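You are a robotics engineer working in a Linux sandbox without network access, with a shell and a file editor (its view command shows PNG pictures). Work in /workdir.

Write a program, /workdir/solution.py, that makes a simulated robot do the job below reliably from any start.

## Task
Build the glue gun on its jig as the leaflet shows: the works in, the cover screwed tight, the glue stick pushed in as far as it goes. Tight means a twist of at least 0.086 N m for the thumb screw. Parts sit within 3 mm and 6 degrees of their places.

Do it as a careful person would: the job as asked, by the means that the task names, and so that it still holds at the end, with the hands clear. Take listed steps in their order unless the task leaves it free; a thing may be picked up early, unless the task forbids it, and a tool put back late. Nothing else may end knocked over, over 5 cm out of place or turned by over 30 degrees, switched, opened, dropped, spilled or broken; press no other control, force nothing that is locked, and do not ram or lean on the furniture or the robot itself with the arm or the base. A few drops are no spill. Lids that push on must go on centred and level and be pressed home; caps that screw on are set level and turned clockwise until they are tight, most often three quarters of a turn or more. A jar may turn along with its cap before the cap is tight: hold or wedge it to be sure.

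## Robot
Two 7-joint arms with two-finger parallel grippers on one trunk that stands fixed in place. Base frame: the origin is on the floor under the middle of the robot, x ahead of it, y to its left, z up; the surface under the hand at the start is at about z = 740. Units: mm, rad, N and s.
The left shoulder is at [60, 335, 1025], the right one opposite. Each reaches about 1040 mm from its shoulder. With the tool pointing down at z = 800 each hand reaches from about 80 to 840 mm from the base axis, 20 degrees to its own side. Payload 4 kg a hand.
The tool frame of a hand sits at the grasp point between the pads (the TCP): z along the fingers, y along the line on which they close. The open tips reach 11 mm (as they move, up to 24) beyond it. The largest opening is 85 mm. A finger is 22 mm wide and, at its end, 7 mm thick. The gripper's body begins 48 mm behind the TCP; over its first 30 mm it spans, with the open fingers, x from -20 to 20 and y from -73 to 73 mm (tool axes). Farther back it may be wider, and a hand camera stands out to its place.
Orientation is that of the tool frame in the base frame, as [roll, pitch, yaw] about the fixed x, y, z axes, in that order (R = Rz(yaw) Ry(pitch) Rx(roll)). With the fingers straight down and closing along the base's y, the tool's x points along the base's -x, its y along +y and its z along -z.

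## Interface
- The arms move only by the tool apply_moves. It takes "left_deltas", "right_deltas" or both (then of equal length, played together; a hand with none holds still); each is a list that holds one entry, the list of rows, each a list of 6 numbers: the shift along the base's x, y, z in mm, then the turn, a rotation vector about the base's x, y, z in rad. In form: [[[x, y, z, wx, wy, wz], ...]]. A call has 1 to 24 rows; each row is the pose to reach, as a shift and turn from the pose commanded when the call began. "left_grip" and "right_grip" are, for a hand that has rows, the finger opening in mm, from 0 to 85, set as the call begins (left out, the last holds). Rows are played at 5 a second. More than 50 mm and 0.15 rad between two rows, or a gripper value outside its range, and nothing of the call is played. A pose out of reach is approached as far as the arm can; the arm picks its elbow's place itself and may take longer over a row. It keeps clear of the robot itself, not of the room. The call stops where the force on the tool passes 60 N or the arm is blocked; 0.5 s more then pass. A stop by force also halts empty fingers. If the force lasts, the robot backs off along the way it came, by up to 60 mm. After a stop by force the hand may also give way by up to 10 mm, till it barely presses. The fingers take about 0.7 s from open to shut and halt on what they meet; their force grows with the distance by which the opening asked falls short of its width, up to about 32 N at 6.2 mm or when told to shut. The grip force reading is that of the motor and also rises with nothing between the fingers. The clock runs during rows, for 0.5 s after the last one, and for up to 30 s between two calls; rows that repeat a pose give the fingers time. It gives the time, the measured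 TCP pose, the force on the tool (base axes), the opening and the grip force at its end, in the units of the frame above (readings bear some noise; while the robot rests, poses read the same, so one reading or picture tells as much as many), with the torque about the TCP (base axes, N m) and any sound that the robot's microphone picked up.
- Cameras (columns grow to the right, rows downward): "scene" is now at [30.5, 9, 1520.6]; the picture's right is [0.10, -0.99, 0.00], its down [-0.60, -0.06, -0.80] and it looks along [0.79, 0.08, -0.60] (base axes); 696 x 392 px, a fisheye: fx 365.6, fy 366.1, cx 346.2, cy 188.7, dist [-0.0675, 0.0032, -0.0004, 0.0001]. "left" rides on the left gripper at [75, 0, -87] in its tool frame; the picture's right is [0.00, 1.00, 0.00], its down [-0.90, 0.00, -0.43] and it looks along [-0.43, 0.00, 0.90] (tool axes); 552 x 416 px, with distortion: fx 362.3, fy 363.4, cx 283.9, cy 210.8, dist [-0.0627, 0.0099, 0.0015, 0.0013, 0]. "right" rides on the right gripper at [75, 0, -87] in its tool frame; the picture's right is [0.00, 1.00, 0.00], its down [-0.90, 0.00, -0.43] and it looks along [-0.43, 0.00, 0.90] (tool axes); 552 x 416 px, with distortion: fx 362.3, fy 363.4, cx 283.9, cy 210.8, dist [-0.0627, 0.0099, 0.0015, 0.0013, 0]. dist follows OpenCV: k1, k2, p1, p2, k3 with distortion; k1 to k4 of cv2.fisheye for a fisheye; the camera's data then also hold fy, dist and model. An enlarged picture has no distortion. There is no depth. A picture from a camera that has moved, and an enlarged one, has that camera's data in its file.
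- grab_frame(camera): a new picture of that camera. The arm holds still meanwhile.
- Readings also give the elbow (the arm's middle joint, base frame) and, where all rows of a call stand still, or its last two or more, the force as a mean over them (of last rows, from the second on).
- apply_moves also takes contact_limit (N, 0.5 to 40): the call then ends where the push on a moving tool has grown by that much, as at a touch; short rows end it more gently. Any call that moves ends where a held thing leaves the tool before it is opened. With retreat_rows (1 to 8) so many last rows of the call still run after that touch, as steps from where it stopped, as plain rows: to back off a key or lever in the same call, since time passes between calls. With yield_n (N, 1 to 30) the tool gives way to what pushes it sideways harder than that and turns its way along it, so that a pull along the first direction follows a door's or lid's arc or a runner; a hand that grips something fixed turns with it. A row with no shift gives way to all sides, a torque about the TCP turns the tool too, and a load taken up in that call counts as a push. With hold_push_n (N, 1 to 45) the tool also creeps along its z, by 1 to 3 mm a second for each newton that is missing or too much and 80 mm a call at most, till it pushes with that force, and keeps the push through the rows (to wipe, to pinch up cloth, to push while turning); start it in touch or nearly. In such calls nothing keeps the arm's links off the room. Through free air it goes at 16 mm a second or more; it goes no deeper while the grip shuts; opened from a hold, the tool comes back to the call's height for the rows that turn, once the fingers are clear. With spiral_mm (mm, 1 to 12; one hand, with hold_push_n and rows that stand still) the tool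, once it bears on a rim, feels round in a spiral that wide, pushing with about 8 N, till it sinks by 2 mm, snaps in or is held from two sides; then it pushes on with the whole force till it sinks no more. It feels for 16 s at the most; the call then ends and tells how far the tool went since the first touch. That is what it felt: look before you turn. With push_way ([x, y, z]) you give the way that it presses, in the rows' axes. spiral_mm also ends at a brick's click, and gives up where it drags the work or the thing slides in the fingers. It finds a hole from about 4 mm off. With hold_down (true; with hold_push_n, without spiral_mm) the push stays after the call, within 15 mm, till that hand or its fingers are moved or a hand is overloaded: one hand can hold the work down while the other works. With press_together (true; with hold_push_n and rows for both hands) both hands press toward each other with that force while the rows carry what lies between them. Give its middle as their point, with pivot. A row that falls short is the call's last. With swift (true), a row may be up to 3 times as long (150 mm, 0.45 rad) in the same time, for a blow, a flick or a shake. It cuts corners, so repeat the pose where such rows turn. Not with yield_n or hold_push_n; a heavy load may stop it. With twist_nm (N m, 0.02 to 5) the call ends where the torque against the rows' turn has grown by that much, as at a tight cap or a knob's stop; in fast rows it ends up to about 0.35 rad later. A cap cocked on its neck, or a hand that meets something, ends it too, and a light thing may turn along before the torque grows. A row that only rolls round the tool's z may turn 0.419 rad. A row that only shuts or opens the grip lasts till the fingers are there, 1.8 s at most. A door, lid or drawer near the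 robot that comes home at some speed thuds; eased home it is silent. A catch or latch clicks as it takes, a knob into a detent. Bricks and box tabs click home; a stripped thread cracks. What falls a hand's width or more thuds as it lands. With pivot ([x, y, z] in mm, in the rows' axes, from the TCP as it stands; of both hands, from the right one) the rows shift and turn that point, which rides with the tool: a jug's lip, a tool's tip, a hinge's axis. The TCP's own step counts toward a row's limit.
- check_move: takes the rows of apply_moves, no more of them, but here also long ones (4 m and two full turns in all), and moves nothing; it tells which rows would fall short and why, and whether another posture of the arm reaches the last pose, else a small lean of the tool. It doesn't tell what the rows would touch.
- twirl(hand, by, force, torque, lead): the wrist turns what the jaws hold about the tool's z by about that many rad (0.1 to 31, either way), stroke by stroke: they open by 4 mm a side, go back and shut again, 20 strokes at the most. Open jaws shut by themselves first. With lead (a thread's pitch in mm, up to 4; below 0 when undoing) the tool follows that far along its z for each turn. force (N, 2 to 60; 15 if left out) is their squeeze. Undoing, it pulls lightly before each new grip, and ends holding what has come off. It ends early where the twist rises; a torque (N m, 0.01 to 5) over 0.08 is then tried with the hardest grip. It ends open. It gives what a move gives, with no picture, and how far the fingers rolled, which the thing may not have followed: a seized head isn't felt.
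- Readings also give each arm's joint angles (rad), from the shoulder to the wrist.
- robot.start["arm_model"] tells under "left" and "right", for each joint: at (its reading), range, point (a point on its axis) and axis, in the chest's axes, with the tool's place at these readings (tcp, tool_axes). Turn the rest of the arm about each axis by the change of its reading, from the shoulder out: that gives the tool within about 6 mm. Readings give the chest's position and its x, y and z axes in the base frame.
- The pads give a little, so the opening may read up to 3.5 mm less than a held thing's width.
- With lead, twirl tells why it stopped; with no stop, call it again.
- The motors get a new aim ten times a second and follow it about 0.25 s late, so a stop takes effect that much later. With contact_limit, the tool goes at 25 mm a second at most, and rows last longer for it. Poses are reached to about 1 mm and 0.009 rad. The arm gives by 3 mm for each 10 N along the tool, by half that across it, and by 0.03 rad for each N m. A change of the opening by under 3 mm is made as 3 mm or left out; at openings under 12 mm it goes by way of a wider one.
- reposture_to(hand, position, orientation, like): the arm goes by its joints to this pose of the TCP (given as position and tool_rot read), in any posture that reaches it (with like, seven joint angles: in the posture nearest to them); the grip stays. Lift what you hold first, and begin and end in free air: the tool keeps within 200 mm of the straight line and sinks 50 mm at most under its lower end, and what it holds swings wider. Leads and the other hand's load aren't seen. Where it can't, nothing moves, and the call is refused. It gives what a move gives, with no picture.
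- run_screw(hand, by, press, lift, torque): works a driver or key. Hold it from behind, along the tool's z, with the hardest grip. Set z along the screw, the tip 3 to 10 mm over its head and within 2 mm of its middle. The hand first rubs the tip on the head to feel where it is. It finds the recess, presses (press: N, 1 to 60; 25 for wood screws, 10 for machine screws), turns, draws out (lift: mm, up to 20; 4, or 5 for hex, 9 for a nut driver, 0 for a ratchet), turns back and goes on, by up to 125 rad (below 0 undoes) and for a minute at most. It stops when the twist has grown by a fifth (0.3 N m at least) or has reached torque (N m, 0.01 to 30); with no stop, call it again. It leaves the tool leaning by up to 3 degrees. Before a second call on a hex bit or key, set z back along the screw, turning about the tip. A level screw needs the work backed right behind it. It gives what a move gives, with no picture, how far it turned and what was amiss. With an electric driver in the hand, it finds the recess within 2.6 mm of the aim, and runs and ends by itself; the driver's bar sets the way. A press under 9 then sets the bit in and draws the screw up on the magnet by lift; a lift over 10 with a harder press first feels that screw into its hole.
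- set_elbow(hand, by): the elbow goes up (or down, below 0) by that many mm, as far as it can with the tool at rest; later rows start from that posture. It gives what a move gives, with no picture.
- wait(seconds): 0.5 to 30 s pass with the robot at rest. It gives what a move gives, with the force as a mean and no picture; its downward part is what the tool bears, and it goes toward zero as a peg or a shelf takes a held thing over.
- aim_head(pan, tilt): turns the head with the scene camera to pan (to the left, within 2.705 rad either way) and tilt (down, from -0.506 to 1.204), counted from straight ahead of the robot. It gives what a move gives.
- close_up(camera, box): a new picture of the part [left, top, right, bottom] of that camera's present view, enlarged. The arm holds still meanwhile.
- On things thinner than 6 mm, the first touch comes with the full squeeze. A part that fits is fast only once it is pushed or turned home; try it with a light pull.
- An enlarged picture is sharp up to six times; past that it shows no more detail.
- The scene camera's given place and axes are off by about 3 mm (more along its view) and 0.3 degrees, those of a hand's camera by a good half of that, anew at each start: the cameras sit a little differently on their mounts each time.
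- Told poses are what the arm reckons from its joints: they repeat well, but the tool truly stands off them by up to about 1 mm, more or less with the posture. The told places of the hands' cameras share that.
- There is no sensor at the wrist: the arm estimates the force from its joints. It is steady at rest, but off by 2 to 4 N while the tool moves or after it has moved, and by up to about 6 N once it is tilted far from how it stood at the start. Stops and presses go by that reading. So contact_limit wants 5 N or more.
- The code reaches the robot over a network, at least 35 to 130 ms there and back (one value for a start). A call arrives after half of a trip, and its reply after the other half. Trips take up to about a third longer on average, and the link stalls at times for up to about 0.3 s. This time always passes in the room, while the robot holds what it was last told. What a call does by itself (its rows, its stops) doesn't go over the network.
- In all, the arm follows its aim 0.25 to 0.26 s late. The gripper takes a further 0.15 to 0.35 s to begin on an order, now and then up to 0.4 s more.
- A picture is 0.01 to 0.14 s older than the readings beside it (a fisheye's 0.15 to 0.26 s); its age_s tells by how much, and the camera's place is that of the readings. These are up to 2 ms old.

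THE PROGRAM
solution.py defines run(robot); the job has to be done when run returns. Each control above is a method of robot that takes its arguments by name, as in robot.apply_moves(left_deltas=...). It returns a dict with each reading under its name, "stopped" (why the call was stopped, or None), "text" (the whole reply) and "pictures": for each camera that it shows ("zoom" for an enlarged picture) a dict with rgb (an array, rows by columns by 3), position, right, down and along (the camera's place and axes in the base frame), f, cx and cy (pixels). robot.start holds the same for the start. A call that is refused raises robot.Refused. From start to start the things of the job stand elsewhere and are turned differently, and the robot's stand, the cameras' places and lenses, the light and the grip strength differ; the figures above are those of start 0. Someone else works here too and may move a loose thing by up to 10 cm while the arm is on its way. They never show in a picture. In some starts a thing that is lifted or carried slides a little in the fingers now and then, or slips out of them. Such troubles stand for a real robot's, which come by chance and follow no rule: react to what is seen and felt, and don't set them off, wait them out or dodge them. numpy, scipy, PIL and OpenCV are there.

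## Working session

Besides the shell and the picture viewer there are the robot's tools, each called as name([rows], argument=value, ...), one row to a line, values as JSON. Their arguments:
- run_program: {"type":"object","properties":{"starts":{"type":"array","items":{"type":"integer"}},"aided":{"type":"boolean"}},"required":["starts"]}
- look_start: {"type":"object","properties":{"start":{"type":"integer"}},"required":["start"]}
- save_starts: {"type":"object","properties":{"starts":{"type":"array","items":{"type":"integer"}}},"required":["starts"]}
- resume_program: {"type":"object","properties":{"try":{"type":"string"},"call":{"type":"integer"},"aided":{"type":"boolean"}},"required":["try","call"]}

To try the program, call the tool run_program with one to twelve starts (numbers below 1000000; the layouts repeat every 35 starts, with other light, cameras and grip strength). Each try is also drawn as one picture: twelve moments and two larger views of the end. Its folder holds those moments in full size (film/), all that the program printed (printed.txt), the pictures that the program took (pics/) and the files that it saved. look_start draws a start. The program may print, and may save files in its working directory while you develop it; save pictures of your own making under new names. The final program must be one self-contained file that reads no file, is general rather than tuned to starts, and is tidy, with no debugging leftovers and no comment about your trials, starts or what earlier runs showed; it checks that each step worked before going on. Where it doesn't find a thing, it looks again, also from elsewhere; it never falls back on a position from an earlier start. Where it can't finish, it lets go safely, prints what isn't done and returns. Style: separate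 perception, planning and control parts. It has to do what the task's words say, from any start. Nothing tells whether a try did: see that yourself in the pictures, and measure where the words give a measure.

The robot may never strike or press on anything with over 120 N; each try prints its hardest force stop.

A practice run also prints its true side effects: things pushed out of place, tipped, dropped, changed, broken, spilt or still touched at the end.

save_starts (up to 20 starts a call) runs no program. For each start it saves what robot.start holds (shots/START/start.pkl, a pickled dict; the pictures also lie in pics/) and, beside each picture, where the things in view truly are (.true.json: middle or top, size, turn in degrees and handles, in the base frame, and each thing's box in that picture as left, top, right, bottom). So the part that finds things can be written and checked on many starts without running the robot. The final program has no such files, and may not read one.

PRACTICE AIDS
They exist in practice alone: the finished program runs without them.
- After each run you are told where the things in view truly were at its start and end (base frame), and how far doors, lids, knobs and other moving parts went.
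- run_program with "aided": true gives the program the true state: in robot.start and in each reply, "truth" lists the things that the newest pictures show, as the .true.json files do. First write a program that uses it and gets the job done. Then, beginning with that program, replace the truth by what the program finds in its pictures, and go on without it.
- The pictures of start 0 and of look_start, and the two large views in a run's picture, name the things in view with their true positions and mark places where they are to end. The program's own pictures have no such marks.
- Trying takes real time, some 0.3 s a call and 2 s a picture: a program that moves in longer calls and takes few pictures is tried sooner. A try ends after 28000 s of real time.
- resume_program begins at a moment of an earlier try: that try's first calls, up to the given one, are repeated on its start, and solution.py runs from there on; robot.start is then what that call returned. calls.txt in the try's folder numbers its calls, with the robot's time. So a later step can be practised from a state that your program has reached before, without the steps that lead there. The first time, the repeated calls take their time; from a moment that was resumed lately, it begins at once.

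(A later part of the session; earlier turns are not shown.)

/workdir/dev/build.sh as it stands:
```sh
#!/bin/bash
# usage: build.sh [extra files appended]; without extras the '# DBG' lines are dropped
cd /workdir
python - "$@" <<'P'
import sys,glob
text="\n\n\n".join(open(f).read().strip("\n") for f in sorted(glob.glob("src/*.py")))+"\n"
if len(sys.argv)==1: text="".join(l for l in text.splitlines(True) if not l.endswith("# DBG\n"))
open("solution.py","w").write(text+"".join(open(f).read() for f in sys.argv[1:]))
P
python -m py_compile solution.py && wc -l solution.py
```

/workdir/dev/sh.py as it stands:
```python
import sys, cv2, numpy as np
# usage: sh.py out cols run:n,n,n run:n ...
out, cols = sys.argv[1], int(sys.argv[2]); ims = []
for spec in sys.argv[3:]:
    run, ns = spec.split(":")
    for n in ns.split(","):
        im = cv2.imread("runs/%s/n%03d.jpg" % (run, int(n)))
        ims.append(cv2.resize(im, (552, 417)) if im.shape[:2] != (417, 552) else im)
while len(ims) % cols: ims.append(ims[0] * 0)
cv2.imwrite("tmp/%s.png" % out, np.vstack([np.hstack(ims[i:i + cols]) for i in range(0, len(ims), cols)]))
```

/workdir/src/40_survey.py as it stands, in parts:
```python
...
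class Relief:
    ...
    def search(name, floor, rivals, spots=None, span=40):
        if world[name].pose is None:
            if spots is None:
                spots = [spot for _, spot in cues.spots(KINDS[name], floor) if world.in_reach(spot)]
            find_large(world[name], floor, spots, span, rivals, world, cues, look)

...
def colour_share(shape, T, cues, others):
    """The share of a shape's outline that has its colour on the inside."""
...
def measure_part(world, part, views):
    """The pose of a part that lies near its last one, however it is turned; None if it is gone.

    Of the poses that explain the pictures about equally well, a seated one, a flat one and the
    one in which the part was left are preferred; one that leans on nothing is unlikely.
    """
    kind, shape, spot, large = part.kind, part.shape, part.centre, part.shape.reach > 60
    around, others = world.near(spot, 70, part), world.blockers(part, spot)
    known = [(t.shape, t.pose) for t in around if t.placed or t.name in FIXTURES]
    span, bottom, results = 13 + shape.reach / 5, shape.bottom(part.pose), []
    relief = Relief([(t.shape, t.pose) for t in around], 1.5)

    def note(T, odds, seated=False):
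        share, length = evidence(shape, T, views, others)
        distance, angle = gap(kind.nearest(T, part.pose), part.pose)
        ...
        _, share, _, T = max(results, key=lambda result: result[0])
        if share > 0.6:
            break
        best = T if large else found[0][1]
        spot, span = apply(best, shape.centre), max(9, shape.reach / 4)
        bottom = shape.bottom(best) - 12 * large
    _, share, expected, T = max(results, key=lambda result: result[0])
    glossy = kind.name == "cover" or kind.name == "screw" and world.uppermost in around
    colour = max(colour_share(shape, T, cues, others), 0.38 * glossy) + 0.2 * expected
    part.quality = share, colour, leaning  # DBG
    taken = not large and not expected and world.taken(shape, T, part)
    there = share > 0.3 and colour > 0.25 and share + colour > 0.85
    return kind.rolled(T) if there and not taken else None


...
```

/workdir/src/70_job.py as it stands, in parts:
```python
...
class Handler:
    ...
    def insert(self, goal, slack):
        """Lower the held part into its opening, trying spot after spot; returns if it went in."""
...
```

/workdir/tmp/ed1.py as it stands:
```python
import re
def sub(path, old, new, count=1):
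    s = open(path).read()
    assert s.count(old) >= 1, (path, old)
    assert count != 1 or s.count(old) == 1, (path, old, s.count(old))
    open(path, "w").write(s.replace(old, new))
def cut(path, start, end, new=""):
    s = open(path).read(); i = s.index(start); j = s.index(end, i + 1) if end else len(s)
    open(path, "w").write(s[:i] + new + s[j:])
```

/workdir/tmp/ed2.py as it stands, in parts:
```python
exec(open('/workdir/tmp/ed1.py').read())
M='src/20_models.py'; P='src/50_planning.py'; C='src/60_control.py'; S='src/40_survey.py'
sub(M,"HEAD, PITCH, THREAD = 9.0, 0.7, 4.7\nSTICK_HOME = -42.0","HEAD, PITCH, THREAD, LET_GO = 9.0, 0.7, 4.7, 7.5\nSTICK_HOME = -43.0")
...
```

```bash
cd /workdir && python - <<'E'
import re,glob,collections
D=collections.defaultdict(list)
for f in sorted(glob.glob('/workdir/runs/0[45]*/log.txt')):
    run=f.split('/')[-2]
    if run[:3] not in('041','042','045','052'): continue
    for l in open(f):
        m=re.search(r'c(\d+) +measure (.*?)(?: \d)? ok \(([\d.]+) ([\d.]+) (\w+)\) at \[(.*?)\].*\((n\d+)',l)
        if m: D[m[2]].append((round(float(m[3])+float(m[4]),2),float(m[3]),float(m[4]),run.replace('_start','_'),m[7],m[6].split()[-1]))
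for k,v in D.items():
    print(k,len(v),sorted(v)[:4])
E
sed -n '1,75p' src/35_match.py
```

```text
sleeve 165 [(1.29, 0.55, 0.74, '045_46', 'n6', '797.7'), (1.33, 0.56, 0.77, '045_46', 'n8', '778.7'), (1.34, 0.61, 0.73, '045_46', 'n16', '769.4'), (1.55, 0.67, 0.88, '042_37', 'n0', '749.9')]
heater 158 [(1.19, 0.62, 0.57, '045_39', 'n5', '757.5'), (1.24, 0.49, 0.75, '045_41', 'n5', '757.4'), (1.25, 0.66, 0.59, '045_39', 'n11', '749.8'), (1.26, 0.53, 0.73, '041_11', 'n5', '757.7')]
guide 174 [(0.91, 0.56, 0.35, '041_4', 'n13', '772.1'), (0.96, 0.62, 0.34, '052_119', 'n18', '767.8'), (1.02, 0.62, 0.4, '045_39', 'n64', '768.3'), (1.05, 0.63, 0.42, '052_107', 'n53', '767.')]
carriage 154 [(1.17, 0.69, 0.48, '042_54', 'n27', '767.9'), (1.21, 0.65, 0.56, '045_38', 'n15', '757.9'), (1.35, 0.52, 0.83, '042_54', 'n24', '759.2'), (1.35, 0.7, 0.65, '041_6', 'n15', '757.6')]
pilot light 158 [(0.97, 0.62, 0.35, '045_42', 'n20', '745.7'), (1.01, 0.68, 0.33, '042_17', 'n23', '745.7'), (1.03, 0.7, 0.33, '041_11', 'n20', '746.'), (1.05, 0.67, 0.38, '045_46', 'n72', '745.8')]
switch 158 [(1.29, 0.59, 0.7, '041_13', 'n28', '762.4'), (1.31, 0.69, 0.62, '045_36', 'n28', '761.7'), (1.36, 0.62, 0.74, '041_10', 'n33', '753.8'), (1.36, 0.71, 0.65, '042_37', 'n25', '754.1')]
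trigger 239 [(0.85, 0.59, 0.26, '052_76', 'n30', '748.'), (0.94, 0.66, 0.28, '041_11', 'n40', '747.4'), (0.95, 0.58, 0.37, '052_119', 'n44', '747.2'), (0.97, 0.64, 0.33, '042_49', 'n35', '747.7')]
charging module 166 [(1.1, 0.64, 0.46, '042_16', 'n35', '757.7'), (1.15, 0.63, 0.52, '041_3', 'n75', '765.7'), (1.16, 0.61, 0.55, '041_10', 'n43', '756.7'), (1.16, 0.68, 0.48, '041_7', 'n44', '768.6')]
cell 201 [(0.96, 0.45, 0.51, '042_21', 'n49', '749.4'), (1.01, 0.65, 0.36, '041_3', 'n77', '769.1'), (1.11, 0.65, 0.46, '042_16', 'n67', '769.'), (1.23, 0.65, 0.58, '042_54', 'n86', '767.6')]
cover 144 [(0.91, 0.53, 0.38, '041_10', 'n55', '755.5'), (0.94, 0.56, 0.38, '041_1', 'n50', '755.8'), (0.96, 0.58, 0.38, '041_13', 'n50', '755.5'), (0.97, 0.59, 0.38, '045_43', 'n50', '755.3')]
screw 516 [(1.07, 0.49, 0.58, '042_16', 'n107', '778.9'), (1.07, 0.49, 0.58, '042_54', 'n126', '778.8'), (1.07, 0.49, 0.58, '052_76', 'n99', '782.1'), (1.13, 0.55, 0.58, '052_156', 'n115', '779.')]
stick 110 [(1.01, 0.54, 0.47, '041_10', 'n133', '778.9'), (1.03, 0.68, 0.35, '041_10', 'n171', '741.8'), (1.04, 0.48, 0.56, '041_10', 'n128', '784.4'), (1.07, 0.76, 0.31, '041_10', 'n157', '747.2')]


TABLE_TONE = (0.20, 0.36, 0.27)
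# The ranges of each colour's redness, yellowness and lightness (logarithms, white-balanced).
COLOURS = {"black": ((-0.3, 0.7), (-0.4, 1.0), (-7.0, -2.9)),
           "red": ((1.5, 6.0), (0.5, 4.0), (-5.0, 0.0)),
           "blue": ((-4.0, -1.1), (-3.5, -1.3), (-4.0, 0.0)),
           "green": ((-6.0, -1.3), (-0.7, 2.5), (-5.0, 0.0)),
           "yellow": ((0.1, 1.0), (1.65, 6.0), (-4.0, 0.0)),
           "brass": ((-0.1, 1.2), (2.2, 6.0), (-4.6, -1.0)),
           "white": ((-0.2, 0.35), (-0.3, 0.8), (-1.8, 1.0)),
           "grey": ((-0.25, 0.4), (-0.3, 0.9), (-3.6, -1.3)),
           "steel": ((-0.25, 0.4), (-0.3, 1.0), (-2.6, 1.0)),
           "slate": ((-0.15, 0.1), (-0.3, 0.05), (-2.5, -1.8)),
           "wood": ((0.27, 0.75), (0.65, 1.45), (-2.2, -0.2)),
           "table": ((-0.9, -0.42), (-0.3, 0.3), (-3.6, -0.6))}
BACKDROP = ("table", "wood", "slate")


def white_balance(view, spot, extent):
    """The gain that gives its true colour to the bare table around a spot."""
    ticks = np.linspace(-1, 1, 15)
    points = spot + grid(ticks * extent[0], ticks * extent[1], 0)
    return np.array(TABLE_TONE) / np.median(view.sample(view.light, points), axis=(0, 1))


def colour_maps(light):
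    """How surely each pixel has each of the colours, from 0 to 1."""
    red, green, blue = np.moveaxis(np.log(light + 0.004), -1, 0)
    traits = red - green, (red + green) / 2 - blue, (red + green + blue) / 3
    fits = {name: np.exp(-sum(((trait - trait.clip(*limits)) / soft) ** 2
                              for trait, limits, soft in zip(traits, ranges, (0.15, 0.25, 0.35))))
            for name, ranges in COLOURS.items()}
    return {name: own / (1 + 2 * sum(fits[other] for other in BACKDROP if other != name))
            for name, own in fits.items()}


def edge_maps(light, directions):
    """How clearly an edge of each direction runs through each pixel."""
    tone = cv2.GaussianBlur((light + 0.004) ** 0.35, (0, 0), 0.6)
    dx, dy = (cv2.Sobel(tone, cv2.CV_32F, i, 1 - i) / 8 for i in (1, 0))
    maps = []
    for angle in np.arange(directions) * np.pi / directions:
        c, s = np.float32([np.cos(angle), np.sin(angle)])
        edge = np.linalg.norm(c * dx + s * dy, axis=2) - np.linalg.norm(c * dy - s * dx, axis=2)
        edge = np.maximum(edge, 0)
        edge *= edge / (cv2.dilate(edge, np.ones((5, 5))) + 1e-6)
        maps.append(edge / (edge + 0.012))
    return maps


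@lru_cache(maxsize=None)
def attitudes(kind, cell, leaning=False):
    """The ways in which a thing may lie, flat or leaning, that a map of such cells tells apart."""
    step, tips = np.clip(np.degrees(2.4 * cell / kind.shape.reach), 3, 15), kind.rests
    if leaning:
        step, rank = 16.0, np.arange(140)
        height, angle = 1 - (2 * rank + 1) / 140, rank * np.pi * (3 - np.sqrt(5))
        ups = np.c_[np.cos(angle), np.sin(angle)] * np.sqrt(1 - height ** 2)[:, None]
        tips = [tipped(np.r_[up, z], Z) for up, z in zip(ups, height)]
    kept, alike = [], np.zeros((0, 16))
    for tip, yaw in itertools.product(tips, np.arange(0, 360, step)):
        T = turn(Z, yaw) @ tip
        if not (alike @ T.ravel() > 2 + 2 * np.cos(np.radians(0.75 * step))).any():
            kept.append(T)
            alike = np.vstack([alike, (T @ kind.symmetries).reshape(-1, 16)])
    return kept


def leanings(T):
    """The ways in which a large thing that heads about as T does may lean on others."""
    return [turn(unit(axis), tilt) @ turn(Z, yaw) @ levelled(T) for tilt in (6, 12, 18, 25)
            for axis in circle(0 * Z, Z, 2, 3 + tilt // 2) for yaw in range(-8, 9, 4)]
```

```bash
cd /workdir && python dev/sh.py a 3 052_76:30,31 052_119:44,18 045_42:20 042_49:35; cat dev/q27.py; grep -n "def trigger_shape" -A12 src/20_models.py; grep -n "pilot" src/20_models.py | head
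```

```text
exec(open('/workdir/dev/lib.py').read())
from multiprocessing import Pool
import re
cv2.setNumThreads(1)
pat=sys.argv[1]
def one(run):
    out=[]; L=open('/workdir/runs/%s/log.txt'%run).read().split('\n'); n=0
    for r in records(run):
        if r['what']=='part':
            old=[l for l in L if ' c%d '%r['call'] in l and 'measure' in l][0]; m=re.search(r'(ok|NOTFOUND) \((.*?)\) at \[(.*?)\]',old)
            if float(m[2].split()[0])>0.62 and m[1]=='ok': continue
            W=world_of(r['world']); x=W[r['name']]; n+=1
            t=time.time(); T=measure_part(W,x,views_in(r)); c=None if T is None else apply(T,x.shape.centre)
            same=(T is None)==(m[1]!='ok') and (T is None or np.abs(c-np.array(m[3].split(),float)).max()<0.7)
            g=inverse(W['housing'].pose)
            if not same or T is None: out.append('%s c%d %s old %s (%s) %s | new %s %s %s %.0fs %s'%(run[4:],r['call'],x.name,m[1],m[2],apply(g,np.array(m[3].split(),float)).round(1),np.round(x.quality,2),None if T is None else apply(g,c).round(1),None if T is None else T[2,:3].round(2),time.time()-t,old.split()[-2:]))
    return '\n'.join(out+['%s %s'%(run,n)])
with Pool(2) as p: print(*[x for x in p.map(one,[os.path.basename(d) for d in sorted(glob.glob('/workdir/runs/'+pat))],1) if x],sep='\n')
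116:def trigger_shape():
117-    lever = ([(-3, 0), (4, -26.5), (17, -20), (4, -2)],
118-             [(4, -26.5), (-1.5, -44), (4, -50), (13.5, -46), (17, -20)])
119-    return Shape([rod(-9 * Z, 9 * Z, 13, "black")] + [prism(o, -7, 7, "black", 0.8) for o in lever],
120-                 [hole(9 * s * Z, s * Z, 5.8) for s in (1, -1)], 1.2)
121-
122-
123-def cell_shape():
124-    return Shape([rod(-32.5 * Y, 32.5 * Y, 18, "blue", 0.6)],
125-                 [hole(32.5 * s * Y, s * Y, 12) for s in (1, -1)], 1.5)
126-
127-
128-def screw_shape():
23:           "pilot light": (23.5, -21, 0, 12, 12, 10.3, 10.3),
106:def pilot_shape():
198:        Kind("pilot light", pilot_shape(), turns(Z, 4), (Z, X), block_grips(11, 11, 19, 1)[:1]),
224:WORKS = ("sleeve", "heater", "guide", "carriage", "pilot light", "switch", "trigger",[ WARN:0@0.032] global loadsave.cpp:275 findDecoder imread_('runs/052_76/n030.jpg'): can't open/read file: check file path/integrity
Traceback (most recent call last):
  File "/workdir/dev/sh.py", line 8, in <module>
    ims.append(cv2.resize(im, (552, 417)) if im.shape[:2] != (417, 552) else im)
                                             ^^^^^^^^
AttributeError: 'NoneType' object has no attribute 'shape'
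```

```bash
cd /workdir && python dev/sh.py a 3 052_start76:30,31 052_start119:44,18 045_start42:20 042_start49:35 && echo ok
```

```text
ok
```

View /workdir/tmp/a.png

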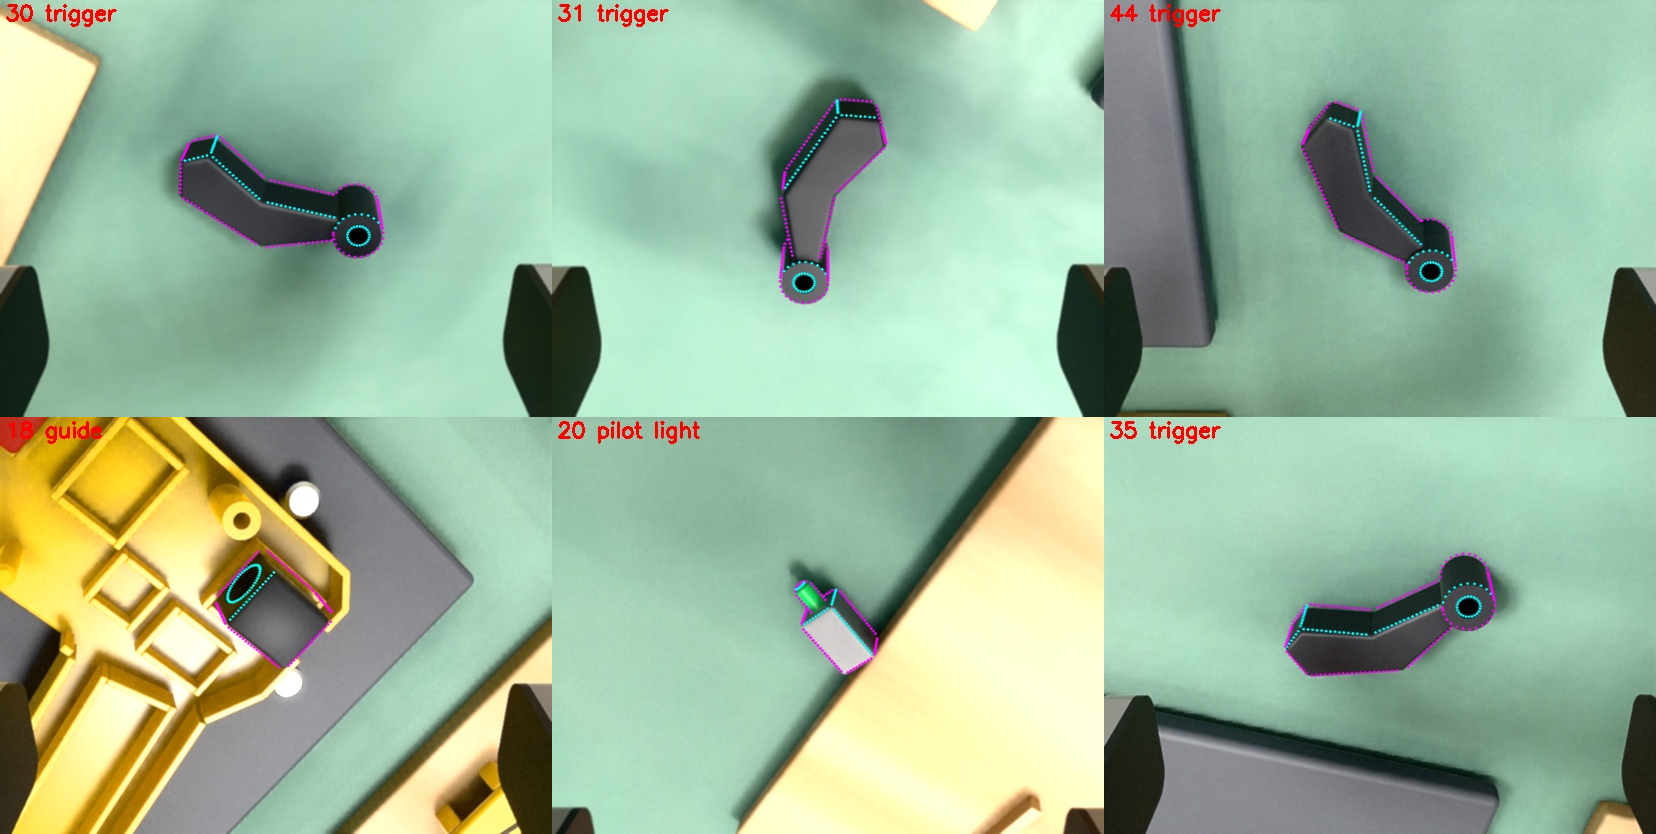

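```bash
cd /workdir && python - <<'E'
import re,glob,collections
N=[];S=collections.defaultdict(list)
for f in sorted(glob.glob('/workdir/runs/0[345]*/log.txt')):
    run=f.split('/')[-2]
    first=True
    for l in open(f):
        m=re.search(r'c(\d+) +measure (.*?)(?: \d)? NOTFOUND \(([\d.]+) ([\d.]+).*?\) at \[(.*?)\].*\((n\d+)',l)
        if m and float(m[3])>0.44: N.append((float(m[3]),float(m[4]),m[2],run.replace('_start','_'),m[6]))
        if 'find_parts' in l and first and run[:3] in('041','042','045','052'):
            first=False
            for name,sc in re.findall(r'\((\w[\w ]*?) \[[^\]]*\] \(([\d ]+)\)\)',l):
                sc=[int(x) for x in sc.split()]+[0]; S[name].append((sc[0],sc[1],run.replace('_start','_')))
            if 'MISSING' in l: print(run,l[l.index('MISSING'):].strip())
print(*sorted(N)[::-1][:22],sep='\n')
for k,v in S.items(): print(k,sorted(v)[:3],'median',sorted(v)[len(v)//2][0])
E
```

```text
052_start76 MISSING screw 3)
(0.83, 0.24, 'stick', '039_7', 'n205')
(0.79, 0.24, 'stick', '039_7', 'n161')
(0.74, 0.24, 'cover', '037_8', 'n86')
(0.73, 0.0, 'stick', '041_10', 'n173')
(0.71, 0.05, 'stick', '041_10', 'n124')
(0.71, 0.01, 'stick', '041_10', 'n183')
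(0.7, 0.21, 'cover', '037_6', 'n75')
(0.7, 0.2, 'screw', '037_4', 'n126')
(0.69, 0.03, 'stick', '039_7', 'n201')
(0.68, 0.08, 'cover', '037_4', 'n82')
(0.68, 0.04, 'stick', '039_7', 'n209')
(0.67, 0.08, 'screw', '037_14', 'n83')
(0.67, 0.05, 'stick', '039_7', 'n165')
(0.67, 0.02, 'stick', '041_10', 'n149')
(0.58, 0.1, 'stick', '041_10', 'n177')
(0.57, 0.27, 'trigger', '042_49', 'n33')
(0.54, 0.03, 'stick', '041_10', 'n161')
(0.54, 0.02, 'stick', '041_10', 'n181')
(0.54, 0.02, 'stick', '041_10', 'n145')
(0.54, 0.01, 'stick', '041_10', 'n175')
(0.52, 0.05, 'stick', '041_10', 'n147')
(0.52, 0.05, 'stick', '039_7', 'n207')
sleeve [(91, 0, '041_3'), (92, 0, '042_16'), (92, 0, '045_38')] median 105
heater [(93, 26, '041_7'), (95, 27, '045_40'), (101, 37, '045_42')] median 125
guide [(76, 17, '045_36'), (77, 16, '052_141'), (79, 31, '052_148')] median 99
carriage [(46, 20, '041_3'), (47, 15, '052_156'), (51, 15, '041_4')] median 65
pilot light [(25, 20, '042_16'), (27, 20, '052_156'), (35, 17, '052_82')] median 48
switch [(71, 33, '052_57'), (73, 24, '042_54'), (74, 32, '042_22')] median 93
trigger [(47, 43, '052_148'), (49, 35, '041_8'), (51, 30, '045_43')] median 131
charging module [(45, 43, '042_54'), (61, 0, '045_56'), (62, 0, '041_1')] median 77
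cell [(124, 0, '041_6'), (129, 0, '041_4'), (131, 0, '041_10')] median 157
stick [(223, 39, '052_119'), (223, 75, '045_40'), (227, 41, '045_43')] median 271
screw 1 [(55, 26, '052_55'), (56, 24, '042_20'), (58, 16, '041_7')] median 68
screw 2 [(50, 0, '041_4'), (51, 0, '045_38'), (51, 0, '045_39')] median 59
screw 3 [(40, 26, '052_55'), (41, 7, '042_37'), (43, 24, '042_20')] median 51
```

```bash
cd /workdir && sed -n 92,114p src/20_models.py; grep -n 'Kind("' src/20_models.py | cut -c1-120; python - <<'E'
import sys; sys.path.insert(0,'tmp')
from ed1 import sub,cut
f='src/40_survey.py'
sub(f,'''    colour = max(colour_share(shape, T, cues, others), 0.38 * glossy) + 0.2 * expected
''','''    tinged = 0.15 * (shape.solids[0].colour in ("black", "grey") and share > 0.52)
    colour = max(colour_share(shape, T, cues, others) + tinged, 0.38 * glossy) + 0.2 * expected
''')
sub(f,'''    one in which the part was left are preferred; one that leans on nothing is unlikely.
''','''    one in which the part was left are preferred; one that leans on nothing is unlikely.
    Glossy and colourless parts take on the colours around them, so less is asked of their own.
''')
E
dev/build.sh dev/dbg.py; OMP_NUM_THREADS=1 timeout 560 python dev/q27.py '052_start1[14]*' | cut -c1-220
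```

```text
    return Shape([box((0, 3), (-210, 210), (1.5, 301), "white", 0, turn(Y, LEAFLET_LEAN))], (), 6.0)


def bored_block_shape(length, width, colour):
    return Shape([block(length, width, 20, colour, 1.5)],
                 [hole(X * s * length / 2, X * s, 12) for s in (1, -1)], 1.0)


def heater_shape():
    return Shape([block(36, 20, 20, "steel", 3), rod(-17 * X, -32 * X, 14, "black"),
                  rod(-32 * X, -40 * X, 14, "black", end_diameter=8.8),
                  rod(-40 * X, -51 * X, 8.4, "brass", end_diameter=2.4)], (), 1.2)


def pilot_shape():
    return Shape([block(11, 11, 19, "grey", 1), rod(8 * Z, 16 * Z, 5, "green", sides=16),
                  rod(16 * Z, 17 * Z, 5, "green", end_diameter=3, sides=16)], (), 1.0)


def switch_shape():
    return Shape([block(18, 12, 14, "black", 1),
                  box((-3.5, 3.5), (-3.5, 3.5), (5, 21), "red", 0.7)], (), 1.0)

189:        Kind("jig", jig_shape()),
190:        Kind("housing", housing_shape()),
191:        Kind("leaflet", leaflet_shape()),
192:        Kind("left board", left_board_shape()),
193:        Kind("right board", right_board_shape()),
195:        Kind("heater", heater_shape(), turns(X, 4), [Z], block_grips(36, 20, 20, 3)[:1]),
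198:        Kind("pilot light", pilot_shape(), turns(Z, 4), (Z, X), block_grips(11, 11, 19, 1)[:1]),
199:        Kind("switch", switch_shape(), turns(Z, 2), (Z, X, Y),
202:        Kind("trigger", trigger_shape(), [np.eye(4)],
208:        Kind("cell", cell_shape(), combined(turns(Y, 24), turns(Z, 2)), (Z, Y),
210:        Kind("cover", cover_shape(), [np.eye(4)], [Z],
212:        Kind("screw", screw_shape(), turns(Z, 24), (Z, -Z, X),
214:        Kind("stick", Shape([rod(-75 * X, 75 * X, 7, "white", 0.7)], (), 1.5),
219:LEVER = Kind("lever", KINDS["trigger"].shape,
2744 solution.py
start119 c115 guide old NOTFOUND (0.48 0.31 True) [-182.8  -40.6    6. ] | new [0.48 0.32 1.  ] None None 4s ['(n13', 'n14)']
052_start119 6
052_start141 9
start148 c674 screw 3 old NOTFOUND (0.38 0.38 True) [  62.2 -140.8   41. ] | new [0.36 0.38 1.  ] None None 3s ['(n108', 'n109)']
052_start148 6
```

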